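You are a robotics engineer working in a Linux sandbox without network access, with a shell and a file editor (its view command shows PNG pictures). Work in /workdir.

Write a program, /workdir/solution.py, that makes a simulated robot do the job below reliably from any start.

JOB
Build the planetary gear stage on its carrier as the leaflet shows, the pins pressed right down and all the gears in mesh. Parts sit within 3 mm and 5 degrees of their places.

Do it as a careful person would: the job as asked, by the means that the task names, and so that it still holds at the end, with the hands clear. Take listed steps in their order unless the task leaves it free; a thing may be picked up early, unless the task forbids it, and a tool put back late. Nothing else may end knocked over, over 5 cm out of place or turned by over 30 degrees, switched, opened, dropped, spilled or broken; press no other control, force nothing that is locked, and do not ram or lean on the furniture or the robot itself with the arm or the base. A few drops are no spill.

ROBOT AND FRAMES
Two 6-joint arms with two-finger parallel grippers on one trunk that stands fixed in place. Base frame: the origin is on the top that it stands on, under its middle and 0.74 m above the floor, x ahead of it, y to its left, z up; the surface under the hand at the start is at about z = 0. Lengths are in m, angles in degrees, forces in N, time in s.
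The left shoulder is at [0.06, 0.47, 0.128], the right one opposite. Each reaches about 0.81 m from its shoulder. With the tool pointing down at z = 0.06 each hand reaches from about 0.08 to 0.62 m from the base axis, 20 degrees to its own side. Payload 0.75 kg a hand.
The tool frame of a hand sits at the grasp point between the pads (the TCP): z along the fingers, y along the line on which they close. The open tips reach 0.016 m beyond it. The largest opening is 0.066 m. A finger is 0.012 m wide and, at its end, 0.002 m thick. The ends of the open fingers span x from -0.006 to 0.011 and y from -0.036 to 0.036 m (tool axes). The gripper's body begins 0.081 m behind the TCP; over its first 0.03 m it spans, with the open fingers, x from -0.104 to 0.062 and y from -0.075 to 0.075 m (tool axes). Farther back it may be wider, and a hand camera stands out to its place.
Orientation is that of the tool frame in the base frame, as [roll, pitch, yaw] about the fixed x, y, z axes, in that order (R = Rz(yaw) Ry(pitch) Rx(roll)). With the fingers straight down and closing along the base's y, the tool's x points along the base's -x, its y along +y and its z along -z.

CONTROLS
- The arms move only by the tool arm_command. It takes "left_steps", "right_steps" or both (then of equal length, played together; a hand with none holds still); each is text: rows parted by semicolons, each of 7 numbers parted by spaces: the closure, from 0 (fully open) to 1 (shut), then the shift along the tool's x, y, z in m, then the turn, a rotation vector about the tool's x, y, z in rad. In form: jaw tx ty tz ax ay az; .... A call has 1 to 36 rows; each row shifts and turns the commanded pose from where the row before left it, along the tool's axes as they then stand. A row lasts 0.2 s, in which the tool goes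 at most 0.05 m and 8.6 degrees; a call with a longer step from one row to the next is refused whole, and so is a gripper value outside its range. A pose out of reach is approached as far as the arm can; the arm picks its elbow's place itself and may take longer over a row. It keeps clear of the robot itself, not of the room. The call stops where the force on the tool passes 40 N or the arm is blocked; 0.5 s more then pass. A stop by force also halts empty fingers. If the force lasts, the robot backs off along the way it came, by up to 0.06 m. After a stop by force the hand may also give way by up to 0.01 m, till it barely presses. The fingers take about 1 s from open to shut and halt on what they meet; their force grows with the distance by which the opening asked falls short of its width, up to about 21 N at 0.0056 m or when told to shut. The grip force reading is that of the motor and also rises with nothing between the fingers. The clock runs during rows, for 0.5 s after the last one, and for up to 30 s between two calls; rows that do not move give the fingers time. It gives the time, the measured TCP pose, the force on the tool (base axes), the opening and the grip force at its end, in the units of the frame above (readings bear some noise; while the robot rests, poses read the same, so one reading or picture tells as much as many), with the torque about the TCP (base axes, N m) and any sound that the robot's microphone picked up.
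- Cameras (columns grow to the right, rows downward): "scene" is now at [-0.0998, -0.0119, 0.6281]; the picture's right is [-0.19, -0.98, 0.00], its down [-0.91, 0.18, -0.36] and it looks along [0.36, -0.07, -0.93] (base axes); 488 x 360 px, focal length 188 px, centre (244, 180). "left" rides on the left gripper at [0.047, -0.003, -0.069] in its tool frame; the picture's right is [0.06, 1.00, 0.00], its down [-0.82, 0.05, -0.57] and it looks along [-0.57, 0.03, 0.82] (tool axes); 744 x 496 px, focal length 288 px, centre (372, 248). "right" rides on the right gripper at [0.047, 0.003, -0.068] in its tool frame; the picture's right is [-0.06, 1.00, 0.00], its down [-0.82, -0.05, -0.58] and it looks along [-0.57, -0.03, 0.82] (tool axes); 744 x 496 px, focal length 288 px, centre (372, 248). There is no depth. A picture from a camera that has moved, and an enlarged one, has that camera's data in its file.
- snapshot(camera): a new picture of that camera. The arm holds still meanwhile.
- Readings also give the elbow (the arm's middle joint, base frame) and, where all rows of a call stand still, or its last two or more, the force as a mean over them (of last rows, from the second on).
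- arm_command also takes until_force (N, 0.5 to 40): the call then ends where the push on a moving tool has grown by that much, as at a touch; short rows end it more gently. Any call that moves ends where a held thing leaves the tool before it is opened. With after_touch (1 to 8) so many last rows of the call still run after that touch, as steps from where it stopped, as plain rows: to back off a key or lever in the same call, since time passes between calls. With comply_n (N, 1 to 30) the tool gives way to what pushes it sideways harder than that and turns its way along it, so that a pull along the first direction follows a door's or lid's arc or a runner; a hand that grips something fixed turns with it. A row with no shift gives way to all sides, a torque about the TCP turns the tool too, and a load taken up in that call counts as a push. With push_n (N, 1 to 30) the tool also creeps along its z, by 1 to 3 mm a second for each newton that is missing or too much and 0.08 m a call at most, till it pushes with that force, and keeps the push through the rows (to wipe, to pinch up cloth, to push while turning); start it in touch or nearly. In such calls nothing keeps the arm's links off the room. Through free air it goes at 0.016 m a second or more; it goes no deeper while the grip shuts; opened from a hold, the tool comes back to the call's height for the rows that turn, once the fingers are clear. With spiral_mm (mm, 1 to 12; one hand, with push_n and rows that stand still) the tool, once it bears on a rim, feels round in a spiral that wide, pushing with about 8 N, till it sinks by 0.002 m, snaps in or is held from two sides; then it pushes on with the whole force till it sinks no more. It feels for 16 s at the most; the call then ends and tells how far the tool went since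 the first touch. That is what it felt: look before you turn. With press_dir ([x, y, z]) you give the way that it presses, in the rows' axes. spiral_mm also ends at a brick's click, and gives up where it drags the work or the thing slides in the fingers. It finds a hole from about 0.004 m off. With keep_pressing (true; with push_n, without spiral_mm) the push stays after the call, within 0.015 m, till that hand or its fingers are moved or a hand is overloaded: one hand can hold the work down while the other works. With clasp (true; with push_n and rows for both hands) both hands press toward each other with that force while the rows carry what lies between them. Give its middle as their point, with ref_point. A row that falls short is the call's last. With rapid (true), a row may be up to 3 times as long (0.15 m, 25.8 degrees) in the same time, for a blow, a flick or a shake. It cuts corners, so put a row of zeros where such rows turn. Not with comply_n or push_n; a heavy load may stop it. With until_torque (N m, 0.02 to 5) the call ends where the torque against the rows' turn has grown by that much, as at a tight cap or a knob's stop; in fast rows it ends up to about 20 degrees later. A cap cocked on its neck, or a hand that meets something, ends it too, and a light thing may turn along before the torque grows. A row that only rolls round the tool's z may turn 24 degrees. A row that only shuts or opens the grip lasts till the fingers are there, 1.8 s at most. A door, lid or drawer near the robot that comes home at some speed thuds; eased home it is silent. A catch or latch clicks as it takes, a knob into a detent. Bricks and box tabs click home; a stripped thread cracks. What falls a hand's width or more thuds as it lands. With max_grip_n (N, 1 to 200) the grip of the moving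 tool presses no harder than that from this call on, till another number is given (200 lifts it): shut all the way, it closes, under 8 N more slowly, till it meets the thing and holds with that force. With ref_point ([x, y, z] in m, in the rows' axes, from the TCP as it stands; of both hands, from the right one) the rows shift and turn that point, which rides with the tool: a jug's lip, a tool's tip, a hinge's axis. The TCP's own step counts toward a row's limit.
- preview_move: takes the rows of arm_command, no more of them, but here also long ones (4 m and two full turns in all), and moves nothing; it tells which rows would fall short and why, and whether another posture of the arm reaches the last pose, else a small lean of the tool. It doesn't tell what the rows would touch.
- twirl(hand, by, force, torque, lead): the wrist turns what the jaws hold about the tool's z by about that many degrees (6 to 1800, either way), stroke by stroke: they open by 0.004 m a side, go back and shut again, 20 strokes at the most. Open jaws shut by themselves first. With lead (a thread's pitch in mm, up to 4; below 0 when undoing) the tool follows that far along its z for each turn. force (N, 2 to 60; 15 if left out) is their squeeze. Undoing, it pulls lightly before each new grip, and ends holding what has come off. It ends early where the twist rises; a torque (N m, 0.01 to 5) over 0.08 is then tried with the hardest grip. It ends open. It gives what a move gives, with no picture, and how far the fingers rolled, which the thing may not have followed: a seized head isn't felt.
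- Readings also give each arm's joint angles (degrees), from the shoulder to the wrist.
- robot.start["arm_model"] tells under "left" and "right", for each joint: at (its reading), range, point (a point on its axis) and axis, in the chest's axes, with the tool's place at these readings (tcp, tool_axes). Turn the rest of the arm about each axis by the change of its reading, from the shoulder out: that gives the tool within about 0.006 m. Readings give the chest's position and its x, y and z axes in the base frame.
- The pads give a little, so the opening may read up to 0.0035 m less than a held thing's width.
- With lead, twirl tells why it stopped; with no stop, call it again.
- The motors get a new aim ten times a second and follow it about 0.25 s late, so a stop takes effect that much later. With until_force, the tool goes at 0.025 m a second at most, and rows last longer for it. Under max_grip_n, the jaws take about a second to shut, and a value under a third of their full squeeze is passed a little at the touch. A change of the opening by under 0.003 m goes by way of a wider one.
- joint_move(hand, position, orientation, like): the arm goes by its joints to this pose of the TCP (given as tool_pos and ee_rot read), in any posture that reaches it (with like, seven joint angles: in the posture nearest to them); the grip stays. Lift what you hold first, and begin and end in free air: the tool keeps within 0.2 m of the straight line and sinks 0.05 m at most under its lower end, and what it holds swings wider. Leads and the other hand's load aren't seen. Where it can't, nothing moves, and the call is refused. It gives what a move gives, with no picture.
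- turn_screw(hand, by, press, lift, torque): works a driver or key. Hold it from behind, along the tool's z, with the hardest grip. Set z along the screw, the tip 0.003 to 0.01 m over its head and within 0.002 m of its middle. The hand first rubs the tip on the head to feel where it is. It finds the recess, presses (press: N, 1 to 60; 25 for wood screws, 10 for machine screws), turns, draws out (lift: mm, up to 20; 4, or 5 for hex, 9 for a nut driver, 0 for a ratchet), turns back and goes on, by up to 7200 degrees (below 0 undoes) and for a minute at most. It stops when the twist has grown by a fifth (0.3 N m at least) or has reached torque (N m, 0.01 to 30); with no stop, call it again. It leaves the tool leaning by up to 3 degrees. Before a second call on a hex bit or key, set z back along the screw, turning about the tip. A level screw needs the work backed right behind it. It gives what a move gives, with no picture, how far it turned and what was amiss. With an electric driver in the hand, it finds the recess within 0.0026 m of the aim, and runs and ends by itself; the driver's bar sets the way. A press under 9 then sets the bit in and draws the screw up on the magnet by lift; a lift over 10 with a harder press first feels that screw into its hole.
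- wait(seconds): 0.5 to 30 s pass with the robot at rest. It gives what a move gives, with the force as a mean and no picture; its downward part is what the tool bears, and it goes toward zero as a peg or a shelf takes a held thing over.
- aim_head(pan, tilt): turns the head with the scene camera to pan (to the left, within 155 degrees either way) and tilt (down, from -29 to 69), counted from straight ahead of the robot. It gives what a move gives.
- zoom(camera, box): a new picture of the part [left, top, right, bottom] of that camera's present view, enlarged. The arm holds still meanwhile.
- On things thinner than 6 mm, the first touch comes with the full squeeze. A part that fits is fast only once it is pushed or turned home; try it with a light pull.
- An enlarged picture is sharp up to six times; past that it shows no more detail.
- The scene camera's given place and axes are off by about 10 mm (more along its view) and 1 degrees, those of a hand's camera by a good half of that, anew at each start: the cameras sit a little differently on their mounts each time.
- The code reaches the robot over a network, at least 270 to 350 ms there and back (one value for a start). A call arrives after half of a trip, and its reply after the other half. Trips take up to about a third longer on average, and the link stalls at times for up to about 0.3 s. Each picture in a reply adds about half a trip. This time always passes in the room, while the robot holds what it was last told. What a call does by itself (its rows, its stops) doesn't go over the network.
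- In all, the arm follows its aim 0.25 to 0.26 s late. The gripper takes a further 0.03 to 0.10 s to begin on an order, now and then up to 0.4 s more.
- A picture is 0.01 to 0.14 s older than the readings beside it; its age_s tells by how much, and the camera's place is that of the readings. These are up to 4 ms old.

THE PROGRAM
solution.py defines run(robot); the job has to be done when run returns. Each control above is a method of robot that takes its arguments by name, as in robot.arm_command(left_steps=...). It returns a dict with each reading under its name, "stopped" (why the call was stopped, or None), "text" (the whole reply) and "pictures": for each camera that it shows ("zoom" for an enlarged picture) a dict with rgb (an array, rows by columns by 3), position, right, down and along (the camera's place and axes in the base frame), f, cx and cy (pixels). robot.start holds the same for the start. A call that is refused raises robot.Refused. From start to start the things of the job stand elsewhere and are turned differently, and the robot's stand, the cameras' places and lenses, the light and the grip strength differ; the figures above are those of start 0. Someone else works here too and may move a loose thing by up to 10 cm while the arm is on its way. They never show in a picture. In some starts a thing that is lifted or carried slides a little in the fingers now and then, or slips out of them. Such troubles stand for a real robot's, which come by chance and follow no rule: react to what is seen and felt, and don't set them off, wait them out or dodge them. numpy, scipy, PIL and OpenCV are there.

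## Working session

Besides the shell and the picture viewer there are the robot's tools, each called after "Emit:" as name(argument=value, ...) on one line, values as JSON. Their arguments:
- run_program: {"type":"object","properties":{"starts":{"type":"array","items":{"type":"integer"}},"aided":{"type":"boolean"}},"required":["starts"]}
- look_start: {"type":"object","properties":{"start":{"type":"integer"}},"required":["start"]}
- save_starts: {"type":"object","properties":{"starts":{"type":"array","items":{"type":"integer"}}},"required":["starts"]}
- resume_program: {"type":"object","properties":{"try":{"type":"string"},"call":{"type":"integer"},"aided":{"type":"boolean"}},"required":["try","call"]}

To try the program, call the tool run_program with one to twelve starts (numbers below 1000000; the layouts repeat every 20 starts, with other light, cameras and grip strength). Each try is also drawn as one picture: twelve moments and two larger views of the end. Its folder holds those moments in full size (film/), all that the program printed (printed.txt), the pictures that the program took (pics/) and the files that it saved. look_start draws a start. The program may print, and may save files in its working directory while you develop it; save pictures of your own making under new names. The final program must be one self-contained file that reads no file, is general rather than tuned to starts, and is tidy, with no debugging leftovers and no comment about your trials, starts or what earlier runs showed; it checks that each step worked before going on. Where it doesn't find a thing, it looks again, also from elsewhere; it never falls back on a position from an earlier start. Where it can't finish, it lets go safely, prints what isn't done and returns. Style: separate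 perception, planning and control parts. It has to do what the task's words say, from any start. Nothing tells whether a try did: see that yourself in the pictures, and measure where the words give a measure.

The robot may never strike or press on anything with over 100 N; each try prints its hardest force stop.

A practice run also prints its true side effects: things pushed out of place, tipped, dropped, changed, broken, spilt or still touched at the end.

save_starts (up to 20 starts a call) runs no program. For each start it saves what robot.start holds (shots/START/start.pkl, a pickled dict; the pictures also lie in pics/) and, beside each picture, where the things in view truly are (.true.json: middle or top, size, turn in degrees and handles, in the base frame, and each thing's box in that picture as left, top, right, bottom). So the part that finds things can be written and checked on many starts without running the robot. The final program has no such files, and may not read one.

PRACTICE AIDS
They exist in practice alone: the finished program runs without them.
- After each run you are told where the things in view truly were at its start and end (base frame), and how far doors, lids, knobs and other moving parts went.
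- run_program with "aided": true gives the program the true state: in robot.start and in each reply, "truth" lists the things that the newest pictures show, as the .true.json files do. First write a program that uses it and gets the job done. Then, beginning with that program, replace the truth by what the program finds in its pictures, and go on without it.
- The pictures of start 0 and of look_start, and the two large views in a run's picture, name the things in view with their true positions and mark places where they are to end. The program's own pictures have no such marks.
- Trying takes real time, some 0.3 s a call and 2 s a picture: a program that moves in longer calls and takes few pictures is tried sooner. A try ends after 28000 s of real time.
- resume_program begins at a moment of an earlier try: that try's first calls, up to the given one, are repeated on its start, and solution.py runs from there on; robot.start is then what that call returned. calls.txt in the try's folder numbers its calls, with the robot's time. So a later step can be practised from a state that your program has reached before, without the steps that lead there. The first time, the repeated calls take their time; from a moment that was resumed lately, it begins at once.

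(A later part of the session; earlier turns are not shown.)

```bash
cd /workdir; cat src/e_sight.py src/f_plan.py
```

```text
# ======================================================================================
# Perception: what is known of the bench, and what the cameras add to it
# ======================================================================================

class Part:
    """A part at the pose T. It rests on the "bench", in the "rack" or in the "stage"."""

    def __init__(self, kind, T, rest="bench"):
        self.kind, self.T, self.rest = kind, T, rest


class Bench:
    """Where things are. A part is either loose, built into the stage or in a hand."""

    def __init__(self):
        self.fixture = self.rack = None
        self.card = Shape()
        self.loose, self.built = [], []

    def stage(self):
        return [(FIXTURE, self.fixture)] + [(part.kind.shape, part.T) for part in self.built]

    def store(self):
        return [(RACK, self.rack)] + [(part.kind.shape, part.T) for part in self.loose if part.rest == "rack"]

    def things(self, without=None):
        parts = [(part.kind.shape, part.T) for part in self.loose + self.built if part is not without]
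        return [(FIXTURE, self.fixture), (RACK, self.rack), (self.card, pose())] + parts

    def survey(self, overview):
        """Takes in an overview; tells whether fixture and rack are known."""
        if self.fixture is None:
            self.fixture = next((fit.T for fit in overview.find([(FIXTURE, pose())], 20 * MM, 120 * DEG, 2)
                                 if fit.score > 0.55), None)
        if self.rack is None:
            stored = [(kind, pose(slot)) for kind, slot in zip((PIN, PIN, PIN, SUN), RACK_SLOTS)]
            members = [(RACK, pose())] + [(kind.shape, T) for kind, T in stored]
            self.rack = next((fit.T for fit in overview.find(members, 15 * MM, 180 * DEG, 3) if fit.score > 0.5), None)
            if self.rack is not None:
                self.loose = [Part(kind, self.rack @ T, "rack") for kind, T in stored]
        if self.fixture is None or self.rack is None:
            return False
        self.card = overview.leaflet()
        self.loose = [part for part in self.loose if part.rest != "bench"]
        for kind, z, count, least in ((RING, 13, 3, 0.5), (PLATE, 5, 5, 0.5), (PLANET, 13, 9, 0.6), (BUSH, 8, 10, 0.62)):
            for fit in overview.find([(kind.shape, pose())], z * MM, kind.period, count):
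                taken = any(np.linalg.norm((part.T - fit.T)[:2, 3]) < 15 * MM for part in self.loose + self.built)
                if fit.score > least and not taken:
                    self.loose.append(Part(kind, fit.T))
        return True


class Eye:
    """The camera of one hand."""

    def __init__(self, arm, bench):
        self.arm, self.bench = arm, bench
        self.view = None

    def find_mount(self, view):
        """Finds how the camera sits on the hand from the fingers that it shows; tells whether it did."""
        arm = self.arm
        fit = fit_shapes([view], arm.reported_mount, [(finger_shape(arm.width), pose())], pose(),
                         spread(9 * MM, 0.5 * DEG), search=0.15, reach=0.1, draws=12)
        if fit.score > 0.75:
            arm.mount = inverse(fit.T) @ arm.reported_mount
        return fit.score > 0.75

    def look(self, at=None, zoom=2.0):
        """Takes a picture, enlarged round a point if one is given."""
        box = None
        if at is not None:
            whole = self.arm.first_view
            half = whole.size / zoom / 2
            middle = np.clip(whole.pixels(carry(inverse(self.arm.camera), at)), half, whole.size - half)
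            box = [int(round(value)) for value in (*(middle - half), *(middle + half))]
        self.view = self.arm.look(box)

    def _in_hand(self):
        """What rides with the hand and can hide other things."""
        arm = self.arm
        if arm.part is None:
            return [(finger_shape(arm.width), arm.hand, 1 * MM)]
        return [(finger_shape(arm.part.kind.width), arm.hand, 1 * MM), (arm.part.kind.shape, arm.hand @ arm.grip, 1 * MM)]

    def locate_hand(self, landmarks, lasting=True, doubt=None):
        """Corrects the hand's pose by the landmarks in the picture; tells whether they were found."""
        arm, hand = self.arm, self.arm.hand
        members = [(shape, inverse(hand) @ T) for shape, T in landmarks]
        prior = 2 * arm.calibration.doubt(arm.q) + spread(1.5 * MM, 0.6 * DEG)
        if len(arm.calibration.sightings) < 1:
            fit = fit_shapes([self.view], arm.camera, members, hand, spread(12 * MM, 2 * DEG), self._in_hand(),
                             search=0.16, reach=0.04, draws=10)
        else:
            fit = fit_shapes([self.view], arm.camera, members, hand, prior, self._in_hand(), search=0.05, reach=0.02)
        if fit.score < 0.45 or fit.count < 40:
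            return False
        covariance = fit.covariance if doubt is None else fit.covariance + doubt
        arm.calibration.learn(arm.q, hand @ inverse(fit.T) @ hand, covariance, lasting)
        return True

    def find(self, part, shift, rise, tilt=0.7 * DEG):
        """Fits a part that is off its known place by about so much."""
        kind = part.kind
        hiding = self._in_hand() + [(shape, T, 0.5 * MM) for shape, T in self.bench.things(without=part)
                                    if shape is not RACK] + [(RACK, self.bench.rack, -1 * MM)]
        distance = np.linalg.norm((self.arm.camera - part.T)[:3, 3])
        prior = spread(shift, tilt, rise, 5 * DEG if kind.period else 0)
        return fit_shapes([self.view], self.arm.camera, [(kind.shape, pose())], part.T, prior, hiding,
                          search=2.5 * shift / distance, draws=2)

    def find_held(self):
        """Fits the pose of the held part in the hand; it may have slid or swung between the fingers."""
        arm, kind = self.arm, self.arm.part.kind
        hiding = [(finger_shape(min(kind.width, arm.width + 2 * MM)), pose(), 0.3 * MM)]
        hiding += [(shape, inverse(arm.hand) @ T, -0.5 * MM) for shape, T in self.bench.stage()]

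        def fit_near(grip, slid, draws):
            shift = np.array([2 * slid, 0.7, 2 * slid]) * MM
            turn = np.array([4 if kind.wall else 1.5, 3 * slid, 3 * slid if kind.period or kind.wall else 0.01]) * DEG
            held = inverse(pose(PAD)) @ grip
            fit = fit_shapes([self.view], arm.mount, [(kind.shape, held)], pose(PAD), np.diag(np.r_[shift, turn] ** 2),
                             hiding, search=0.04 * slid, draws=draws)
            return Fit(fit.T @ held, fit.covariance, fit.score, fit.count)

        near, far = fit_near(arm.grip, 1, 4), fit_near(fit_near(arm.grip, 3, 20).T, 1, 0)
        return far if far.score > near.score + 0.05 and far.count > 0.6 * near.count else near

    def tooth_phase(self, kind, T):
        """The phase of a gear at T, as a complex number that is the nearer to length 1 the clearer it is."""
        view, camera, points = self.view, self.arm.camera, carry(T, kind.teeth.points)
        aside = np.cross(T[:3, 2], unit(points - T[:3, 3])) * MM
        pixels = np.stack([view.pixels(carry(inverse(camera), points + side * aside)) for side in (-1, 0, 1)])
        seen = view.contains(pixels).all(0)
        for shape, place, *_ in self._in_hand() + self.bench.stage():
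            back = inverse(place)
            seen &= ~shape.hides(carry(back, points + 0.5 * MM * UP), (back @ camera)[:3, 3], 0)
        left, middle, right = np.log(view.sample(view.channels[..., 0], pixels) + 1)
        total = (saturate(middle - np.maximum(left, right)) * seen) @ np.exp(1j * kind.teeth.phases)
        turn = bearing((inverse(self.bench.fixture) @ T)[:3, 0])
        return total / (abs(total) + 12) * np.exp(1j * kind.teeth.count * turn)

    def turn_to_mesh(self):
        """How far the held part has to turn for its teeth to suit the planets in the stage."""
        arm, kind = self.arm, self.arm.part.kind
        planets = [part for part in self.bench.built if part.kind is PLANET]
        if not (kind.teeth and planets):
            return 0.0
        wanted = sum(self.tooth_phase(PLANET, planet.T) for planet in planets)
        return float(np.angle(wanted * np.conj(self.tooth_phase(kind, arm.hand @ arm.grip)))) / kind.teeth.count


# ======================================================================================
# Planning: the order of the job, grasps, viewpoints and routes
# ======================================================================================

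# Balls round the gripper's rail, its cameras, its body and the wrist: centre and radius in the hand's frame.
GRIPPER = np.array([(0, y, -92, 16) for y in (-60, -30, 0, 30, 60)] + [(32, y, -90, 16) for y in (-32, 32)]
                   + [(47, 0, -80, 16), (-80, 0, -125, 28), (-45, 0, -125, 28), (0, 0, -130, 36), (0, 0, -200, 40)]) * MM
YAWS = np.arange(0, 360, 7.5) * DEG
TILTS = np.array([0, 10, -10, 20, -20, 30, -30]) * DEG


def stage_plan(fixture):
    """The kinds of parts in the leaflet's order, each with its place."""
    plan = [(kind, station) for kind in (PIN, BUSH, PLANET) for station in STATIONS]
    plan += [(kind, np.zeros(3)) for kind in (RING, SUN, PLATE)]
    return [(kind, fixture @ pose(spot + UP * kind.seat)) for kind, spot in plan]


def grasp(kind, yaw, tilt):
    """The hand's pose in the frame of a part that it holds."""
    pad = pose((0, kind.wall, kind.grip + FINGERTIP[2] - PAD[2]), about_y(math.pi + tilt))
    return upright(0, 0, 0, yaw) @ pad @ pose(-PAD)


def hand_balls(width, kind=None, grip=None):
    """Balls that stand for the hand with its fingers this far apart, and for a part that it holds."""
    balls = [GRIPPER]
    for z in (18, 12, 5, -5, -17, -35, -60):
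        corners = finger_corners(width, z * MM).reshape(-1, 3)
        points = np.r_[corners, (corners[[0, 1, 4, 5]] + corners[[2, 3, 6, 7]]) / 2]
        balls.append(np.c_[points, np.full(len(points), (0.5 + 0.05 * (18 - z)) * MM)])
    if kind is not None:
        rim = [kind.radius * heading(a) + UP * z for a in np.arange(0, 360, 15) * DEG for z in (0, kind.height)]
        balls.append(np.c_[carry(grip, rim), np.zeros(len(rim))])
    return np.vstack(balls)


def clearance(balls, solids):
    """The least gap between each set of balls (sets x balls x 4) and the placed solids."""
    flat = balls.reshape(-1, 4)
    gaps = np.min([shape.distance(carry(inverse(T), flat[:, :3])) for shape, T in solids], 0) - flat[:, 3]
    return gaps.reshape(balls.shape[:2]).min(1)


def placed(balls, poses):
    return np.array([np.c_[carry(T, balls[:, :3]), balls[:, 3]] for T in poses])


class Planner:
    def __init__(self, bench):
        self.bench = bench

    def room(self, arm, joints, poses, balls, without=None):
        """Gaps to the things and the bench top, and to the robot itself, at each of the hand's poses."""
        hand = placed(balls, poses)
        things = np.minimum(clearance(hand, self.bench.things(without)), (hand[..., 2] - hand[..., 3]).min(1))
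        chains = [arm.linkage.chain(q) for q in joints]
        forearm = np.array([np.c_[np.linspace(points[2], points[3], 6), [35 * MM] * 6] for _, points, _ in chains])
        as_read = placed(GRIPPER, [T for T, _, _ in chains])
        return things, clearance(np.concatenate([hand, forearm, as_read], 1), [(STAND, pose())])

    def costs(self, arm, poses, width, lift, without=None, overlap=0.0):
        """How ill each pose of the hand suits, when it has to be reached from lift above."""
        costs = np.full(len(poses), np.inf)
        low = np.array([arm.calibration.joints(T, 1) for T in poses])
        high = np.array([arm.calibration.joints(raised(T, lift), 1) for T in poses])
        good = [k for k in range(len(poses)) if arm.linkage.allows(low[k]) and arm.linkage.allows(high[k])]
        if good:
            q, poses = low[good], [poses[k] for k in good]
            things, stand = self.room(arm, q, poses, hand_balls(width), without)
            stand = np.minimum(stand, self.room(arm, high[good], [raised(T, lift) for T in poses], GRIPPER)[1])
            stretch = np.maximum(55 * DEG - np.minimum(q[:, 2], high[good, 2]), 0) / (12 * DEG)
            cramp = np.maximum(20 * DEG - np.minimum(q - arm.linkage.LOW, arm.linkage.HIGH - q).min(1), 0) / (7 * DEG)
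            cost = (np.maximum(4 * MM - things, 0) / (1.5 * MM)) ** 2 + (np.maximum(20 * MM - stand, 0) / (8 * MM)) ** 2
            cost += stretch ** 2 + cramp ** 2 + (q[:, 3] / (45 * DEG)) ** 2 + (q[:, 5] / (120 * DEG)) ** 2
            costs[good] = np.where(np.minimum(things, stand) > -overlap, cost, np.inf)
        return costs

    def choose_grasp(self, arms, parts, home):
        """The arm, the part and the grasp that suit both the pick and the place best."""
        kind, best = parts[0].kind, (np.inf, None, None, None)
        for tilt in TILTS:
            leaning = (abs(tilt) / (10 * DEG)) ** 1.5
            grasps = [grasp(kind, yaw, tilt) for yaw in YAWS]
            for arm in arms if leaning < best[0] else ():
                homes = self.costs(arm, [home @ G for G in grasps], kind.width + 6 * MM, kind.hover)
                homes = np.tile(homes.reshape(3, -1).min(0), 3) if kind.period else homes.min()
                for part in parts if leaning + np.min(homes) < best[0] else ():
                    costs = leaning + homes + self.costs(arm, [part.T @ G for G in grasps], kind.opening, 0.06, part)
                    costs += 4 * np.linalg.norm((part.T[:3, 3] - arm.linkage.shoulder)[:2])
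                    if costs.min() < best[0]:
                        best = (costs.min(), arm, part, grasps[costs.argmin()])
        return best[1:]

    def choose_place(self, arm, home):
        """The pose of the hand that suits best for bringing its part home."""
        kind = arm.part.kind
        turns = np.arange(3) * kind.period if kind.period else YAWS
        poses = [home @ upright(0, 0, 0, turn) @ inverse(arm.grip) for turn in turns]
        costs = self.costs(arm, poses, kind.width + 6 * MM, kind.hover, overlap=4 * MM)
        return poses[costs.argmin()] if np.isfinite(costs.min()) else None

    def viewpoint(self, arm, target, height, turn=0.0):
        """A pose from which the hand's camera shows the target, turned about so much from the arm's line."""
        line = bearing(target - arm.linkage.shoulder)
        choices = [(yaw, tilt) for yaw in np.arange(-90, 91, 15) * DEG for tilt in TILTS[::2]]
        poses = [pose(target, about_z(line + yaw) @ about_y(math.pi + tilt)) @ pose((0.3 * height, 0, -height))
                 for yaw, tilt in choices]
        costs = self.costs(arm, poses, WIDEST, 0.0)
        costs += [((yaw - turn) / (30 * DEG)) ** 2 + (tilt / (15 * DEG)) ** 2 for yaw, tilt in choices]
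        return poses[costs.argmin()] if np.isfinite(costs.min()) else None

    def route(self, arm, goal, margin):
        """Joint readings that take the hand up, across at the lowest clear height, and down to the goal.

        On the way across the arm may tuck itself in, and swerve away from the robot's stand.
        """
        balls = hand_balls(arm.width) if arm.part is None else hand_balls(arm.width, arm.part.kind, arm.grip)
        ends = [arm.hand, goal]
        options = itertools.product(np.arange(0, 0.3, 0.015), (0, 0.05, 0.1, 0.16), (0, 0.04, 0.09))
        for rise, tuck, swerve in sorted(options, key=lambda option: np.dot(option, (1, 0.5, 0.5))):
            height = min(T[2, 3] for T in ends) + rise
            tops = [raised(T, max(height - T[2, 3], 0)) for T in ends]
            outs = [(T[:3, 3] - arm.linkage.shoulder) * [1, 1, 0] for T in tops]
            shifts = [[swerve, 0, 0] - unit(out) * np.clip(np.linalg.norm(out) - 0.25, 0, tuck) for out in outs]
            between = [nudged(T, np.r_[shift, 0, 0, 0]) for T, shift in zip(tops, shifts)]
            stops = [arm.calibration.joints(T, 2) for T in (tops[0], *between, tops[1])]
            if not all(map(arm.linkage.allows, stops)):
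                continue
            across = [q for a, b in zip(stops, stops[1:]) for q in arm.swing(a, b)] or stops[-1:]
            things, stand = self.room(arm, across, [arm.calibration.hand(q) for q in across], balls)
            if things.min() > margin and stand.min() > min(stand[0], stand[-1], 12 * MM) - 2 * MM:
                return arm.line(tops[0]) + across + arm.line(goal, start=tops[1])
        return None
```

```bash
cd /workdir; cat src/g_linkage.py src/h_arm.py
```

```text
# ======================================================================================
# Control: the arm's linkage and its calibration
# ======================================================================================

class Linkage:
    """Waist, shoulder, elbow, forearm roll, wrist pitch and wrist roll, with the elbow up."""

    UPPER_ARM = np.array([0.0596, 0.0, 0.300])
    FOREARM, HAND = 0.300, 0.1997
    LOW = np.array([-170, -100, 16, -100, -95, -170]) * DEG
    HIGH = np.array([170, 67, 170, 100, 122, 170]) * DEG

    def __init__(self, shoulder):
        self.shoulder = np.array(shoulder, float)

    def chain(self, q):
        """The tool's pose, and a point and the axis of each joint."""
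        waist = about_z(q[0])
        forearm = waist @ about_y(q[1] + q[2])
        rolled = forearm @ about_z(q[3])
        tool = rolled @ about_y(q[4]) @ about_z(q[5])
        elbow = self.shoulder + waist @ about_y(q[1]) @ self.UPPER_ARM
        wrist = elbow + self.FOREARM * forearm[:, 2]
        points = np.array([self.shoulder, self.shoulder, elbow, wrist, wrist, wrist])
        axes = np.array([UP, waist[:, 1], waist[:, 1], forearm[:, 2], rolled[:, 1], tool[:, 2]])
        return pose(wrist + self.HAND * tool[:, 2], tool), points, axes

    def forward(self, q):
        return self.chain(q)[0]

    def jacobian(self, q, point):
        _, points, axes = self.chain(q)
        return np.c_[np.cross(axes, point - points), axes].T

    def joints(self, T):
        """Joint angles for a tool pose; a pose out of reach gives the stretched arm."""
        wrist = T[:3, 3] - self.HAND * T[:3, 2] - self.shoulder
        out, upper = math.hypot(wrist[0], wrist[1]), np.linalg.norm(self.UPPER_ARM)
        bend = math.acos(np.clip((wrist @ wrist - upper ** 2 - self.FOREARM ** 2) / (2 * upper * self.FOREARM), -1, 1))
        rise = math.atan2(out, wrist[2]) - math.atan2(self.FOREARM * math.sin(bend), upper + self.FOREARM * math.cos(bend))
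        crank = math.atan2(self.UPPER_ARM[0], self.UPPER_ARM[2])
        R = (about_z(bearing(wrist)) @ about_y(rise + bend)).T @ T[:3, :3]
        return np.array([bearing(wrist), rise - crank, bend + crank, bearing(R[:, 2]),
                         math.acos(np.clip(R[2, 2], -1, 1)), math.atan2(R[2, 1], -R[2, 0])])

    def allows(self, q):
        return bool((q > self.LOW).all() and (q < self.HIGH).all())

    def load(self, q):
        """The torque of the arm's own weight on each joint."""
        T, points, axes = self.chain(q)
        elbow, wrist = points[2], points[3]
        masses = [(1, 0.8, (self.shoulder + elbow) / 2), (2, 0.35, elbow + 0.35 * (wrist - elbow)),
                  (3, 0.45, elbow + 0.8 * (wrist - elbow)), (4, 0.15, wrist + 0.04 * T[:3, 2]),
                  (5, 0.6, wrist + 0.1 * T[:3, 2] - 0.01 * T[:3, 0])]
        torque = np.zeros(6)
        for last, mass, centre in masses:
            lever = centre - points[:last + 1]
            torque[:last + 1] += 9.81 * mass * (lever[:, 0] * axes[:last + 1, 1] - lever[:, 1] * axes[:last + 1, 0])
        return torque


class Calibration:
    """Where a hand truly is at given joint readings, learnt from its camera's views of the fixture.

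    Its values are the joints' offsets, the give of shoulder and elbow under load, the shift of the
    arm's base, and the shift and turn of the hand on the wrist.
    """

    USUAL = np.r_[np.zeros(6), -0.03 * DEG, -0.2 * DEG, np.zeros(9)]
    DEVIATION = np.r_[[2.5 * DEG] * 6, 0.05 * DEG, 0.15 * DEG, [2 * MM] * 3, [1.5 * MM] * 3, [0.5 * DEG] * 3]
    NOISE = spread(0.4 * MM, 0.15 * DEG)

    def __init__(self, linkage):
        self.linkage = linkage
        self.values, self.covariance = self.USUAL.copy(), np.diag(self.DEVIATION ** 2)
        self.sightings = []
        self.latest = None          # joints of the latest sighting, and what the model missed there

    def model(self, q, load):
        """The hand's pose, and its change with the values."""
        bent = q + self.values[:6]
        bent[1:3] += self.values[6:8] * load[1:3]
        flange, points, axes = self.linkage.chain(bent)
        T = flange @ nudged(pose(), self.values[11:])
        joints = np.c_[np.cross(axes, T[:3, 3] - points), axes].T
        T[:3, 3] += self.values[8:11]
        return T, np.c_[joints, joints[:, 1:3] * load[1:3], np.eye(6, 3), np.kron(np.eye(2), flange[:3, :3])]

    def hand(self, q):
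        T = self.model(q, self.linkage.load(q))[0]
        if self.latest is None:
            return T
        there, missed = self.latest
        return nudged(T, missed * math.exp(-np.sum(((q - there)[:5] / (20 * DEG)) ** 2)))

    def doubt(self, q):
        slopes = self.model(q, self.linkage.load(q))[1]
        return slopes @ self.covariance @ slopes.T + self.NOISE

    def joints(self, T, rounds=3):
        """The joint readings at which the hand is at T."""
        aim = T
        for _ in range(rounds):
            q = self.linkage.joints(aim)
            aim = nudged(self.linkage.forward(q), difference(T, self.hand(q)))
        return self.linkage.joints(aim)

    def learn(self, q, T, covariance, lasting=True):
        """Takes in a sighting of the hand; one made under load holds only until the next."""
        load = self.linkage.load(q)
        if lasting:
            self.sightings.append((q, load, T, np.linalg.inv(covariance + self.NOISE)))
            for _ in range(3):
                self._improve()
        self.latest = (q, difference(T, self.model(q, load)[0]))

    def _improve(self):
        information = np.diag(self.DEVIATION ** -2.0)
        pull = information @ (self.USUAL - self.values)
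        for q, load, seen, weight in self.sightings:
            T, slopes = self.model(q, load)
            error = difference(seen, T)
            if len(self.sightings) > 3:
                weight = weight / (1 + error @ weight @ error / 30)
            information = information + slopes.T @ weight @ slopes
            pull = pull + slopes.T @ weight @ error
        self.covariance = np.linalg.inv(information)
        self.values = self.values + self.covariance @ pull


# ======================================================================================
# Control: moving a soft arm whose joints stick
# ======================================================================================

class Trouble(Exception):
    """A step didn't work out."""


class Arm:
    """One arm, moved by its joints. Poses of the hand are true ones, by the arm's calibration.

    A joint moves only once its command leads it by more than its friction takes up, so the arm
    keeps track of each joint's lead, and turns it round at once where the joint is to turn round.
    """

    SAG = np.array([0, -0.17, -0.15, 0, 0, 0]) * DEG                  # per N m of load
    FRICTION = np.array([0.19, 0.26, 0.08, 0.19, 0.21, 0.18]) * DEG
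    FRICTION_PER_LOAD = np.array([0, 0.07, 0.08, 0, 0, 0]) * DEG
    STIFFNESS = np.array([200.0, 140, 100, 30, 37, 10])             # N m / rad
    ROW_SHIFT, ROW_TURN, ROWS = 0.045, 8 * DEG, 36

    def __init__(self, robot, name):
        self.robot, self.name = robot, name
        shoulder = np.array(robot.start["arm_model"][name]["point"][1]) + robot.start["chest position"]
        self.linkage = Linkage(shoulder)
        self.calibration = Calibration(self.linkage)
        self.lead, self.closure = np.zeros(6), 0.0
        self.heard = ""
        self.part = self.grip = None        # the held part, and its pose in the hand
        self._read(robot.start)
        self.first_view = View(robot.start["pictures"][name])
        self.reported_mount = inverse(self.linkage.forward(self.q)) @ self.first_view.reported
        self.mount = self.reported_mount

    def _read(self, reply):
        rotation = Rotation.from_euler("xyz", reply[self.name + "_ee_rot"], degrees=True).as_matrix()
        self.q = self.linkage.joints(pose(reply[self.name + "_tool_pos"], rotation))
        self.width, self.force = reply[self.name + "_gripper_width"], np.array(reply[self.name + "_force"])

    @property
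    def hand(self):
        return self.calibration.hand(self.q)

    @property
    def camera(self):
        return self.hand @ self.mount

    def _friction(self, q):
        return self.FRICTION + self.FRICTION_PER_LOAD * np.abs(self.linkage.load(q))

    def _balance(self, q):
        """The command that holds the arm at q with no help from friction."""
        return q + self.SAG * self.linkage.load(q)

    def _rows(self, commands):
        rows = []
        for a, b in zip(commands, commands[1:]):
            step = difference(self.linkage.forward(b), self.linkage.forward(a))
            parts = int(1.1 * max(np.linalg.norm(step[:3]) / self.ROW_SHIFT, np.linalg.norm(step[3:]) / self.ROW_TURN)) + 1
            poses = [self.linkage.forward(a + (b - a) * k / parts) for k in range(parts + 1)]
            for step in (inverse(A) @ B for A, B in zip(poses, poses[1:])):
                rows.append(" ".join(f"{value:.6f}" for value in (self.closure, *step[:3, 3], *rotvec(step))))
        return rows

    def _send(self, commands):
        """Plays joint commands from the present one on; tells whether all were played."""
        rows = self._rows([self._balance(self.q) + self.lead] + list(commands))
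        calls = -(-len(rows) // self.ROWS)
        for k in range(calls):
            steps = "; ".join(rows[k * len(rows) // calls:(k + 1) * len(rows) // calls])
            reply = self.robot.arm_command(**{self.name + "_steps": steps})
            self._read(reply)
            self.heard += str(reply.get("heard", ""))
            if reply["stopped"] or any("out of reach" in key for key in reply):
                self.lead = -self.SAG * self.linkage.load(self.q)
                return False
        self.lead = commands[-1] - self._balance(self.q)
        return True

    def follow(self, path, push=None):
        """Goes through joint readings, a row for each; push holds the force to bear down with at each."""
        if not len(path):
            return True
        commands, start, way = [], self.q, np.zeros(6)
        for k, (before, q) in enumerate(zip([start] + list(path), path)):
            way = np.clip(way + (q - before) / self._friction(q) * 2, -1, 1)
            way[1] = way[1] if push is None else 1
            commands.append(self._balance(q) + way * self._friction(q))
            if push is not None:
                point = PAD if self.part is None else self.grip[:3, 3]
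                commands[-1] -= push[k] * self.linkage.jacobian(q, carry(self.linkage.forward(q), point))[2] / self.STIFFNESS
        if not self._send(commands + commands[-1:]):
            return False
        if push is None:
            friction = self._friction(self.q)
            due = np.where(np.abs(way) > 0.99, way * friction, np.clip(self.lead, -friction, friction))
            self.lead += (0.6 if np.abs(self.q - start).max() > 5 * DEG else 0.35) * (due - self.lead)
        return True

    def line(self, T, pace=0.02, start=None):
        """Joint readings along the straight line to T, with a gentle start and end."""
        start = self.hand if start is None else start
        step = difference(T, start)
        length = max(np.linalg.norm(step[:3]), np.linalg.norm(step[3:]) / (250 * DEG))
        count = math.ceil(1.5 * length / pace - 1e-3)
        return [self.calibration.joints(nudged(start, step * ease((k + 1) / count))) for k in range(count)]

    def swing(self, a, b):
        """Joint readings on the even way from a to b."""
        pace = np.array([3, 3, 3, 4, 4, 5]) * DEG * (1 if self.part is None else 0.7)
        count = math.ceil((np.abs(b - a) / pace).max() - 0.05)
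        return [a + (b - a) * ease((k + 1) / count) for k in range(count)]

    def move(self, T, pace=0.02):
        return self.follow(self.line(T, pace))

    def set_fingers(self, width):
        self.closure = float(np.clip(1 - width / WIDEST, 0, 1))
        return self._send([self._balance(self.q) + self.lead] * 2)

    def miss(self, T, point):
        """What is left between hand and T, at a point of the hand, once the shoulder alone has levelled them.

        Also gives the turn of the shoulder that this takes, and the joints' effect on the point.
        """
        q = self.q.copy()
        for _ in range(3):
            hand = self.calibration.hand(q)
            slopes = self.linkage.jacobian(q, carry(self.linkage.forward(q), point))
            error = np.r_[carry(T, point) - carry(hand, point), rotvec(T @ inverse(hand))]
            q[1] += error[2] / slopes[2, 1]
        return error, q[1] - self.q[1], slopes

    def poise(self, T, point, height, tolerance, spin=1.0 * DEG, tries=8):
        """Comes to rest some height over T, so that lowering the shoulder alone brings a point home.

        Large errors go to the whole arm; small ones go to the wrist, which moves more finely.
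        """
        if tries and np.linalg.norm(difference(T, self.hand)[3:]) > 4 * DEG:
            self.move(raised(T, max(carry(self.hand, point)[2] - carry(T, point)[2], height)), 0.008)
        for left in range(tries, -1, -1):
            error, turn, slopes = self.miss(T, point)
            rise = -turn * slopes[2, 1] - height
            off, tilt = np.linalg.norm(error[:2]), np.linalg.norm(error[3:5])
            height_suits = -max(0.4 * height, 1 * MM) < rise < max(height, 1 * MM)
            if off < tolerance and tilt < 0.8 * DEG and abs(error[5]) < spin and height_suits:
                return True
            if not left:
                break
            step = np.zeros(6)
            weights = np.r_[[1 / (0.1 * MM)] * 3, [1 / DEG] * 2, 1 / spin]
            step[[1, 3, 4, 5]] = np.linalg.lstsq(slopes[:, [1, 3, 4, 5]] * weights[:, None], error * weights, rcond=None)[0]
            if np.linalg.norm((error - slopes @ step)[3:5]) > 0.6 * DEG:
                step = np.linalg.solve(slopes, error)
            step[1] = 0 if height_suits and not step[2] else step[1] + turn + height / slopes[2, 1]
            step[np.abs(step) < np.array([0.03, 0, 0.03, 0.3 * tolerance / 0.2 / DEG, 0.3 * tolerance / 0.2 / DEG, 0.2]) * DEG] = 0
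            if not self.follow([self.q + step]):
                return False
        return False

    def dip(self, T, point):
        """Lowers a point of the hand to its height at T by the shoulder alone."""
        turn = self.miss(T, point)[1]
        shares = (0.25, 0.45, 0.6, 0.72, 0.82, 0.91, 1)
        return self.follow([self.q + np.eye(6)[1] * turn * share for share in shares], np.zeros(len(shares)))

    def lower(self, T, force=0.0):
        """Goes slowly down to T, and bears on it with a force."""
        path = self.line(T, 0.005) + [self.calibration.joints(T)]
        return self.follow(path, force * np.linspace(0, 1, len(path)) ** 2)

    def wriggle(self, T, point, force, shift, turn):
        """Bears down while the wrist takes a point of the hand round its place at T, and turns it to and fro."""
        hand = self.hand
        error = np.r_[carry(T, point) - carry(hand, point), rotvec(T @ inverse(hand))]
        slopes = self.linkage.jacobian(self.q, carry(self.linkage.forward(self.q), point))[:, 3:]
        weights = np.array([1 / (0.3 * MM), 1 / (0.3 * MM), 0, 1 / DEG, 1 / DEG, 1 / DEG])
        gain = np.linalg.pinv(slopes * weights[:, None]) * weights
        path = []
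        for share in np.linspace(0, 1, 20):
            circle = shift * math.sqrt(math.sin(math.pi * share)) * heading(4 * math.pi * share)
            path.append(self.q + np.r_[0, 0, 0, gain @ (error + np.r_[circle, 0, 0, turn * math.sin(2 * math.pi * share)])])
        return self.follow(path, force * np.minimum(np.linspace(0.25, 5, len(path)), 1))

    def look(self, box=None):
        """A picture of the hand's camera, or of a box in it; the joint readings are brought up to date."""
        reply = self.robot.snapshot(camera=self.name) if box is None else self.robot.zoom(camera=self.name, box=box)
        view = View(next(iter(reply["pictures"].values())))
        command = self._balance(self.q) + self.lead
        self.q = self.linkage.joints(view.reported @ inverse(self.reported_mount))
        self.lead = command - self._balance(self.q)
        return view
```

```bash
cd /workdir; cat src/i_skills.py src/j_main.py; cat dev/trace.py dev/x1.py dev/x2.py dev/build.py dev/ed.py
```

```text
# ======================================================================================
# Control: the steps of the job
# ======================================================================================

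class Worker:
    """One arm with its camera, and what it can do."""

    def __init__(self, robot, name, bench, planner):
        self.arm = Arm(robot, name)
        self.eye = Eye(self.arm, bench)
        self.bench, self.planner = bench, planner
        self.parked = False

    def _rest_pose(self, turn):
        return pose(self.arm.linkage.shoulder * [1, 1, 0] + 0.3 * heading(turn) + 0.33 * UP,
                    about_z(turn) @ about_y(math.pi))

    def park(self):
        """Takes the arm up and out of the head camera's view."""
        arm = self.arm
        if not self.parked:
            if arm.hand[2, 3] < 0.2:
                self.travel(self._rest_pose(arm.q[0]))
            stops = [arm.q] + [arm.linkage.joints(self._rest_pose(turn)) for turn in (arm.q[0], 0)]
            arm.follow([q for a, b in zip(stops, stops[1:]) for q in arm.swing(a, b)])
            self.parked = True

    def travel(self, goal, margin=15 * MM):
        self.parked = False
        routes = () if goal is None else (self.planner.route(self.arm, goal, gap) for gap in (margin, 4 * MM))
        route = next((route for route in routes if route is not None), None)
        if route is None:
            raise Trouble(f"the {self.arm.name} arm finds no clear way")
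        if not self.arm.follow(route):
            raise Trouble(f"the {self.arm.name} arm was stopped on its way")

    def calibrate(self):
        """Learns the camera's mount from the fingers, and the joints' errors from views of the fixture."""
        arm, eye = self.arm, self.eye
        mounted = eye.find_mount(arm.first_view)
        for height, turn in ((0.17, 0), (0.12, 40), (0.12, -40), (0.15, 20), (0.2, -20), (0.15, -30), (0.1, 0)):
            self.travel(self.planner.viewpoint(arm, carry(self.bench.fixture, UP * 26 * MM), height, turn * DEG), 40 * MM)
            eye.look()
            mounted = mounted or eye.find_mount(eye.view)
            if mounted:
                eye.locate_hand(self.bench.stage())
            if len(arm.calibration.sightings) >= 3:
                return
        raise Trouble(f"the {arm.name} hand's camera doesn't find the fixture")

    def _sight(self, part, shift):
        """Finds where a loose part is, as this arm has to reach for it."""
        self.eye.look()
        if part.rest != "bench":
            self.eye.locate_hand(self.bench.store() if part.rest == "rack" else self.bench.stage(),
                                 doubt=spread(1 * MM, 0.3 * DEG))
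        fit = self.eye.find(part, 1 * MM if part.rest == "rack" else shift, 0.5 * MM if part.rest == "rack" else 3 * MM)
        if fit.score < 0.42:
            self.bench.loose.remove(part)
            raise Trouble(f"the {part.kind.name} isn't where it was")
        part.T = levelled(fit.T, part.kind.height / 2)

    def holds(self):
        """Whether the fingers are shut on their part."""
        arm = self.arm
        return arm.part is not None and arm.part.kind.width - 5 * MM < arm.width < arm.part.kind.width + 3 * MM

    def pick(self, part, grasp):
        arm, kind = self.arm, part.kind
        arm.set_fingers(kind.opening)
        self.travel(raised(part.T @ grasp, 0.06))
        self._sight(part, 6 * MM)
        if not arm.move(raised(part.T @ grasp, 6 * MM)):
            raise Trouble(f"the hand was stopped on its way to the {kind.name}")
        self._sight(part, 2 * MM)
        arm.poise(part.T @ grasp, PAD, 0, 1.2 * MM, 2 * DEG, tries=4)
        arm.part, arm.grip = part, inverse(arm.hand) @ part.T
        arm.grip[1, 3] = inverse(grasp)[1, 3]
        self.bench.loose.remove(part)
        arm.set_fingers(0)
        if not (self.holds() and arm.move(raised(arm.hand, 25 * MM), 0.008) and self.holds()):
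            raise Trouble(f"the {kind.name} wasn't picked up")

    def _sight_work(self, landmarks, lasting):
        """Brings the poses of hand and held part up to date from a close view."""
        arm, eye, kind = self.arm, self.eye, self.arm.part.kind
        eye.look(carry(arm.hand @ arm.grip, np.zeros(3)), 1.0 if kind.wall else 1.6)
        fit = eye.find_held()
        if fit.score < 0.4:
            raise Trouble(f"the {kind.name} isn't seen in the hand")
        arm.grip = fit.T
        if not eye.locate_hand(landmarks, lasting):
            raise Trouble(f"the place for the {kind.name} isn't seen")

    def _seated(self, home):
        """The hand's pose that has the held part at home, turned as little as may be."""
        arm, period = self.arm, self.arm.part.kind.period
        turn = bearing((inverse(home) @ levelled(arm.hand @ arm.grip))[:3, 0])
        turn = round(turn / period) * period if period else turn + self.eye.turn_to_mesh()
        return home @ upright(0, 0, 0, turn) @ inverse(arm.grip)

    def _aim(self, home, landmarks):
        """Poises the held part over its first guide; gives the hand's pose for the seated part."""
        arm, kind = self.arm, self.arm.part.kind
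        for k in range(5):
            self._sight_work(landmarks, lasting=k < 2)
            seated, foot = self._seated(home), arm.grip[:3, 3]
            entry = raised(seated, kind.gates[0] - 1 * MM)
            if k and arm.poise(entry, foot, 4 * MM, (0.8 + 0.15 * k) * MM, 1.2 * kind.play, tries=0):
                break
            arm.poise(entry, foot, 4 * MM, 0.7 * MM, 0.7 * kind.play, tries=4)
        return seated

    def _short_of(self, seated):
        foot = self.arm.grip[:3, 3]
        return carry(self.arm.hand, foot)[2] - carry(seated, foot)[2]

    def _work_down(self, seated, height):
        """Wriggles the part until it is no more than this height over its seat; tells whether it is."""
        arm = self.arm
        for force, shift in ((2.0, 1.2 * MM), (3.0, 2.0 * MM)):
            if self.holds() and self._short_of(seated) > height:
                arm.wriggle(seated, arm.grip[:3, 3], force, shift, 1.5 * arm.part.kind.play)
        return self.holds() and self._short_of(seated) <= height

    def _feed(self, seated):
        """Feels the part into one guide after the other, never far beyond where it can stop."""
        arm, gates = self.arm, self.arm.part.kind.gates
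        for gate in gates:
            if gate == gates[0]:
                arm.dip(raised(seated, gate - 6 * MM), arm.grip[:3, 3])
            elif self._short_of(seated) > gate - 4 * MM:
                arm.lower(raised(seated, gate - 6 * MM))
            if not self._work_down(seated, gate - 3 * MM):
                return False
        arm.lower(seated, 3.0)
        self._work_down(seated, 2 * MM)
        return self.holds() and self._short_of(seated) < gates[-1] - 5 * MM

    def place(self, home, landmarks):
        arm, kind = self.arm, self.arm.part.kind
        goal = self.planner.choose_place(arm, home)
        self.travel(None if goal is None else raised(goal, kind.hover), 10 * MM)
        for _ in range(4):
            seated = self._aim(home, landmarks)
            arm.heard = ""
            if self._feed(seated):
                break
            if not self.holds():
                raise Trouble(f"the {kind.name} slipped out of the fingers")
            arm.move(raised(seated, kind.gates[0] + 6 * MM), 0.008)
        else:
            raise Trouble(f"the {kind.name} doesn't go down")
        if kind is PIN and arm.part.rest == "stage" and "snap" not in arm.heard:
            arm.wriggle(seated, arm.grip[:3, 3], 7.0, 1 * MM, 5 * DEG)

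    def release(self):
        """Lets go of the part and rises until the fingertips are over it."""
        arm, kind = self.arm, self.arm.part.kind
        arm.follow([arm.q])
        arm.set_fingers(kind.width + 6 * MM)
        part, arm.part = arm.part, None
        part.T = arm.hand @ arm.grip
        arm.move(raised(arm.hand, max(kind.hover, kind.height + 12 * MM) - kind.grip), 0.008)
        return part

    def inspect(self, part, home):
        """Looks at a part that was let go in the stage; tells whether it sits in its place."""
        self.arm.set_fingers(min(part.kind.opening + 10 * MM, WIDEST))
        self.eye.look(home[:3, 3], 1.0 if part.kind.wall else 1.6)
        self.eye.locate_hand(self.bench.stage(), lasting=False)
        part.T = home
        fit = self.eye.find(part, 0.3 * MM, 3 * MM, 2 * DEG)
        part.T = fit.T
        off = carry(inverse(home) @ fit.T, UP * part.kind.height / 2) - UP * part.kind.height / 2
        return fit.score > 0.42 and np.linalg.norm(off) < 2.5 * MM and lean(fit.T) < 4 * DEG

    def press(self, pin):
        """Presses a pin down with the shut fingertips until it snaps."""
        arm = self.arm
        top = carry(pin.T, UP * pin.kind.height)
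        touch = pose(top, arm.hand[:3, :3]) @ pose(-FINGERTIP)
        arm.move(raised(touch, 8 * MM), 0.008)
        arm.set_fingers(0)
        arm.poise(touch, FINGERTIP, 3 * MM, 1.0 * MM, 5 * DEG, tries=4)
        arm.dip(raised(touch, -2 * MM), FINGERTIP)
        for force in (8.0, 14.0, 20.0):
            if "snap" not in arm.heard:
                touch = raised(touch, carry(arm.hand, FINGERTIP)[2] - carry(touch, FINGERTIP)[2])
                arm.follow([arm.calibration.joints(touch)] * 6, force * np.array([0.5, 0.7, 0.9, 1, 1, 1]))
        arm.follow([arm.q])
        arm.move(raised(arm.hand, 12 * MM), 0.008)


class Job:
    def __init__(self, robot):
        self.robot, self.bench = robot, Bench()
        self.planner = Planner(self.bench)
        self.workers = [Worker(robot, name, self.bench, self.planner) for name in ("left", "right")]

    def overview(self):
        """The bench in enlarged pictures of the head camera, with both arms out of the way."""
        for worker in self.workers:
            worker.park()
        self.robot.aim_head(pan=0, tilt=69)
        whole = View(self.robot.snapshot(camera="scene")["pictures"]["scene"])
        corners = whole.pixels(carry(inverse(whole.reported), [(x, y, 0) for x in BENCH_AREA[:, 0] for y in BENCH_AREA[:, 1]]))
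        low, high = np.maximum(corners.min(0), 2), np.minimum(corners.max(0), whole.size - 2)
        xs, ys = np.linspace(low[0], high[0], 4).astype(int).tolist(), np.linspace(low[1], high[1], 3).astype(int).tolist()
        boxes = [[left - 2, top - 2, right + 2, bottom + 2] for left, right in zip(xs, xs[1:]) for top, bottom in zip(ys, ys[1:])]
        return Overview(View(stitch([self.robot.zoom(camera="scene", box=box)["pictures"]["zoom"] for box in boxes])))

    def take_turn(self, worker):
        """Makes room for an arm; tells whether it had to be calibrated first."""
        for other in self.workers:
            if other is not worker:
                other.park()
        if len(worker.arm.calibration.sightings) >= 3:
            return False
        worker.calibrate()
        return True

    def fetch(self, kind, home):
        """Has one of the arms pick up a part of this kind."""
        if not any(part.kind is kind for part in self.bench.loose):
            self.bench.survey(self.overview())
        parts = [part for part in self.bench.loose if part.kind is kind]
        parts = [part for part in parts if part.rest == "stage"] or parts
        if not parts:
            raise Trouble(f"no loose {kind.name} is found")
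        arm, part, grasp = self.planner.choose_grasp([w.arm for w in self.workers], parts, home)
        if arm is None:
            raise Trouble(f"neither arm can take a {kind.name} to its place")
        worker = next(w for w in self.workers if w.arm is arm)
        if self.take_turn(worker):
            return self.fetch(kind, home)
        worker.pick(part, grasp)
        return worker

    def install(self, kind, home):
        worker = next((w for w in self.workers if w.holds()), None) or self.fetch(kind, home)
        worker.arm.part.rest = "stage"
        worker.place(home, self.bench.stage())
        part = worker.release()
        seated = worker.inspect(part, home)
        if kind is PIN and not (seated and "snap" in worker.arm.heard):
            worker.press(part)
            seated = worker.inspect(part, home)
        if not seated:
            self.bench.loose.append(part)
            raise Trouble(f"the {kind.name} doesn't sit in its place")
        part.T = home
        self.bench.built.append(part)

    def recover(self):
        """After trouble: an arm that has lost its part opens, and the bench is looked over anew."""
        if any(worker.holds() for worker in self.workers):
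            return
        for worker in self.workers:
            if worker.arm.part is not None:
                worker.arm.set_fingers(worker.arm.width + 10 * MM)
                worker.arm.part = None
        self.bench.survey(self.overview())

    def step(self, kind, home):
        for _ in range(4):
            try:
                return self.install(kind, home)
            except Trouble as trouble:
                print(f"Trying again: {trouble}.")
                self.recover()
        raise Trouble(f"the {kind.name} couldn't be fitted")
import pickle,time,traceback,functools
LOG=[];FITS=[];CALLS=[];STATE={'clock':0,'pic':0,'truth':None}
np.set_printoptions(precision=2,suppress=True,linewidth=220)
def log(*a):
    LOG.append('%6.1f c%d p%d '%(STATE['clock'],len(CALLS),STATE['pic'])+' '.join(str(x) for x in a))
def mmdeg(d): return np.r_[d[:3]*1e3,d[3:]/DEG]
SHAPES={id(k.shape):k.name for k in(PIN,BUSH,PLANET,RING,SUN,PLATE)};SHAPES.update({id(FIXTURE):'fixture',id(RACK):'rack',id(STAND):'stand'})
class Spy:
    def __init__(s,r): s.r=r;s.start=r.start;s.Refused=r.Refused
    def __getattr__(s,n):
        def f(**k):
            cut=False
            if n=='arm_command' and STATE.get('drop') is not None:
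                key=next(iter(k));rows=k[key].split(';')
                if STATE['drop']<len(rows)-1:
                    d=STATE['drop'];op=STATE['open'];rows=rows[:d]+[op+' '+r.split(None,1)[1] for r in rows[d:d+3]];k={key:';'.join(rows)};cut=True;STATE['drop']=None
                else: STATE['drop']=max(STATE['drop']-len(rows),0)
            rep=getattr(s.r,n)(**k)
            if cut: rep=dict(rep,stopped='practice drop: the held thing left the tool');rep[key[:-5]+'gripper_width']=0.0
            STATE['clock']=rep.get('clock',STATE['clock'])
            if rep.get('pictures'): STATE['pic']+=1
            if rep.get('truth'): STATE['truth']=rep['truth']
            CALLS.append((n,k,{a:b for a,b in rep.items() if a!='pictures'}))
            if rep.get('stopped'): log('STOPPED',rep['stopped'])
            for w in('heard','left the tool','short'):
                if w in rep.get('text',''): log('TEXT',[l[:160] for l in rep['text'].split('\n') if w in l][:2]);break
            return rep
        return f
_fit=fit_shapes
def _pack(s): return SHAPES.get(id(s)) or dict(s.__dict__)
_View=View.__init__
VIEWS=[]
def _vi(self,p):
    _View(self,p);self.n=len(VIEWS);VIEWS.append({k:(cv2.imencode('.png',np.ascontiguousarray(self.rgb))[1] if k=='rgb' else p[k]) for k in('rgb','position','right','down','along','f','cx','cy')})
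View.__init__=_vi
def fit_shapes(views,camera,members,guess,covariance,blockers=(),**k):
    f=_fit(views,camera,members,guess,covariance,blockers,**k)
    if views[0].size[0]<1100 or _pack(members[0][0])=='stand':
        FITS.append(dict(view=views[0].n,camera=camera,members=[(_pack(s),T) for s,T in members],guess=guess,cov=covariance,blockers=[(_pack(s),T,m) for s,T,m in blockers],k=k,T=f.T,score=f.score,count=f.count))
        n=_pack(members[0][0])
        log('  fit#%d v%d'%(len(FITS)-1,views[0].n),n if isinstance(n,str) else 'fingers','%.2f n%d'%(f.score,f.count),mmdeg(difference(f.T,guess)))
    return f
def traced(cls,name,after=None,before=None):
    old=getattr(cls,name)
    def f(self,*a,**k):
        if before: log(name,before(self,*a,**k))
        try: r=old(self,*a,**k)
        except Trouble as t: log(name,'TROUBLE',t);raise
        if after: log(name,'->',after(self,r,*a,**k))
        return r
    setattr(cls,name,f)
def _poise(s,r,T,point,height,*a,**k):
    e,turn,sl=s.miss(T,point);return r,mmdeg(e),'h %.1f'%(-turn*sl[2,1]*1e3),k
traced(Arm,'poise',_poise)
traced(Arm,'set_fingers',lambda s,r,w,**k:'%.1f -> %.1f'%(w*1e3,s.width*1e3))
traced(Arm,'lower',lambda s,r,T,*a:(r,mmdeg(difference(s.hand,T)),s.force))
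traced(Arm,'dip',lambda s,r,T,*a:(r,mmdeg(difference(s.hand,T)),s.force))
traced(Worker,'inspect',lambda s,r,p,home:(r,mmdeg(difference(p.T,home))))
traced(Worker,'press',lambda s,r,p:s.arm.heard)
traced(Job,'install',None,lambda s,k,h:(k.name,h[:3,3]*1e3))
traced(Bench,'survey',lambda s,r,o:[(p.kind.name,(p.T[:2,3]*1e3).round().tolist()) for p in s.loose])
traced(Arm,'wriggle',lambda s,r,T,*a:(r,mmdeg(difference(s.hand,T)),s.force))
traced(Worker,'travel',lambda s,r,g,*a:(s.arm.name,mmdeg(difference(s.arm.hand,g)),'q',(s.arm.q/DEG).round(0)))
traced(Worker,'calibrate',lambda s,r:(s.arm.calibration.values[:8]/DEG,s.arm.calibration.values[8:14]*1e3,s.arm.calibration.values[14:]/DEG))
traced(Worker,'pick',lambda s,r,*a:mmdeg(difference(s.arm.grip,inverse(a[1]))),lambda s,p,G:(s.arm.name,p.kind.name,p.T[:3,3]*1e3,'tilt %.0f'%(180-lean(G)/DEG)))
traced(Worker,'_sight_work',lambda s,r,*a,**k:('foot',(s.arm.hand@s.arm.grip)[:3,3]*1e3,'lean %.1f'%(lean(s.arm.hand@s.arm.grip)/DEG)))
traced(Eye,'turn_to_mesh',lambda s,r:'%.1f'%(r/DEG))
traced(Eye,'tooth_phase',lambda s,r,k,T:'%s %.0f %.2f'%(k.name,np.angle(r)/DEG,abs(r)))
traced(Job,'recover',lambda s,r:[t for t in truth_near(np.zeros(3),5) if any(k in t[0] for k in('pin','bush','gear','carrier plate'))])
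def arm_drop(arm,rows): STATE['drop']=rows;STATE['open']='%.3f'%max(0,1-(arm.part.kind.width+0.014)/WIDEST)
MOVES=[]
_follow=Arm.follow
def _fo(s,path,push=None):
    q0,l0=s.q.copy(),s.lead.copy();r=_follow(s,path,push)
    MOVES.append(dict(arm=s.name,q0=q0,lead0=l0,path=np.array(path),push=push,q1=s.q.copy(),lead1=s.lead.copy(),call=len(CALLS),load=s.part and s.part.kind.name,ok=r));return r
Arm.follow=_fo
def truth_near(p,r=0.03):
    T=STATE['truth'] or []
    if isinstance(T,dict): T=T.get('things',[])
    return [(t['name'],t['centre'],t.get('tilt'),t.get('foot_top_z')) for t in T if np.linalg.norm(np.array(t['centre'][:2])-p[:2])<r]
def dump():
    open('log.txt','w').write('\n'.join(LOG)+'\n')
    pickle.dump(dict(fits=FITS,views=VIEWS,calls=CALLS,moves=MOVES),open('trace.pkl','wb'))

KINDS={k.name:k for k in(PIN,BUSH,PLANET,RING,SUN,PLATE)}
def save_state(job,n):
    b=job.bench;P=lambda p:p and (p.kind.name,p.T,p.rest)
    st=dict(n=n,call=len(CALLS),fixture=b.fixture,rack=b.rack,card=b.card.__dict__,loose=[P(p) for p in b.loose],built=[P(p) for p in b.built],workers=[])
    for w in job.workers:
        a=w.arm;fv=a.first_view
        st['workers'].append(dict(parked=w.parked,arm={k:getattr(a,k) for k in('q','width','force','lead','closure','mount','reported_mount','grip')},part=P(a.part),cal={k:v for k,v in a.calibration.__dict__.items() if k!='linkage'}))
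    st['start']={k:v for k,v in job.robot.start.items() if k!='truth'};st['start']['pictures']={k:dict(v) for k,v in st['start']['pictures'].items()}
    pickle.dump(st,open('ckpt%s.pkl'%n,'wb'));log('CKPT',n,'call',len(CALLS))
def load_state(robot,path):
    st=pickle.load(open(path,'rb'));spy=Spy(robot);spy.start=st['start'];job=Job(spy);b=job.bench
    P=lambda p:p and Part(KINDS[p[0]],p[1],p[2])
    b.fixture,b.rack,b.loose,b.built=st['fixture'],st['rack'],[P(p) for p in st['loose']],[P(p) for p in st['built']];b.card.__dict__.update(st['card'])
    for w,s in zip(job.workers,st['workers']):
        w.parked=s['parked'];w.arm.__dict__.update(s['arm']);w.arm.part=P(s['part']);w.arm.calibration.__dict__.update(s['cal'])
    return job,st['n']
def run(robot):
    t0=time.time();n=-1
    try:
        job=Job(Spy(robot))
        job.bench.survey(job.overview())
        for n,(kind,home) in enumerate(stage_plan(job.bench.fixture)):
            save_state(job,n)
            job.step(kind,home)
            log('TRUTH',home[:3,3]*1e3,[t for t in truth_near(home[:3,3],0.015) if kind.name in t[0].replace('planet pin','pin')])
        for w in job.workers: w.park()
    except Exception: log(traceback.format_exc());print(n,LOG[-1][-150:])
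    dump();print('real %.0f'%(time.time()-t0))
def run(robot):
    t0=time.time();rng=np.random.default_rng(int(abs(robot.start['left_tool_pos'][0])*1e4));DATA=[]
    try:
        job=Job(Spy(robot));b=job.bench
        b.survey(job.overview());plan=stage_plan(b.fixture)
        for n in(0,3,4,10,6,1,11,9):
            kind,home=plan[n]
            try:
                w=job.fetch(kind,home);arm=w.arm
                goal=raised(job.planner.choose_place(arm,home),kind.hover);route=job.planner.route(arm,goal,12*MM)
                arm_drop(arm,int(rng.uniform(0.3,0.9)*len(route)));arm.follow(route);STATE['drop']=None
                lost=(arm.hand@arm.grip)[:3,3];arm.part=None;arm.set_fingers(WIDEST);at=lost*[1,1,0]
                log('LOST',kind.name,lost*1e3)
                for h,turn,z in((0.15,0,1.0),(0.11,30,2.0),(0.11,-30,2.0)):
                    w.travel(job.planner.viewpoint(arm,at,h,turn*DEG),30*MM);w.eye.look(at,z)
                    tt=[t for t in truth_near(at,0.3) if kind.name in t[0].replace('planet pin','pin')]
                    tt=sorted(tt,key=lambda t:np.linalg.norm(np.array(t[1][:2])-at[:2]))
                    if tt: at=np.array(tt[0][1])
                    log('DROP',kind.name,tt[:1])
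                    DATA.append(dict(kind=kind.name,view=w.eye.view.n,camera=arm.camera,hand=arm.hand,lost=lost,truth=STATE['truth'],loose=[(p.kind.name,p.T,p.rest) for p in b.loose],fixture=b.fixture,rack=b.rack,card=b.card.__dict__))
            except Trouble as t:
                log('skip',t)
                for w in job.workers: w.arm.part=None;w.arm.set_fingers(WIDEST)
    except Exception: log(traceback.format_exc());print(LOG[-1][-150:])
    pickle.dump(DATA,open('data.pkl','wb'));dump();print('real %.0f'%(time.time()-t0))
import sys,glob
# usage: build.py [extra dev files...]; '-only a_,e_' restricts the src parts
args=sys.argv[1:]
parts=sorted(glob.glob('/workdir/src/*.py'))
if args and args[0]=='-only':
    parts=[p for p in parts if p.split('/')[-1][:2] in args[1].split(',')];args=args[2:]
open('/workdir/solution.py','w').write(''.join(open(p).read() for p in parts)+''.join('\n\n'+open(a).read() for a in args))
def edit(p,pairs):
    p='/workdir/'+p;s=open(p).read()
    for a,b in pairs:
        assert a in s,(p,a);s=s.replace(a,b)
    open(p,'w').write(s)
def swap(p,start,end,new):
    p='/workdir/'+p;s=open(p).read();a=s.index(start);b=s.index(end,a) if end else len(s)
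    open(p,'w').write(s[:a]+new+s[b:])
```

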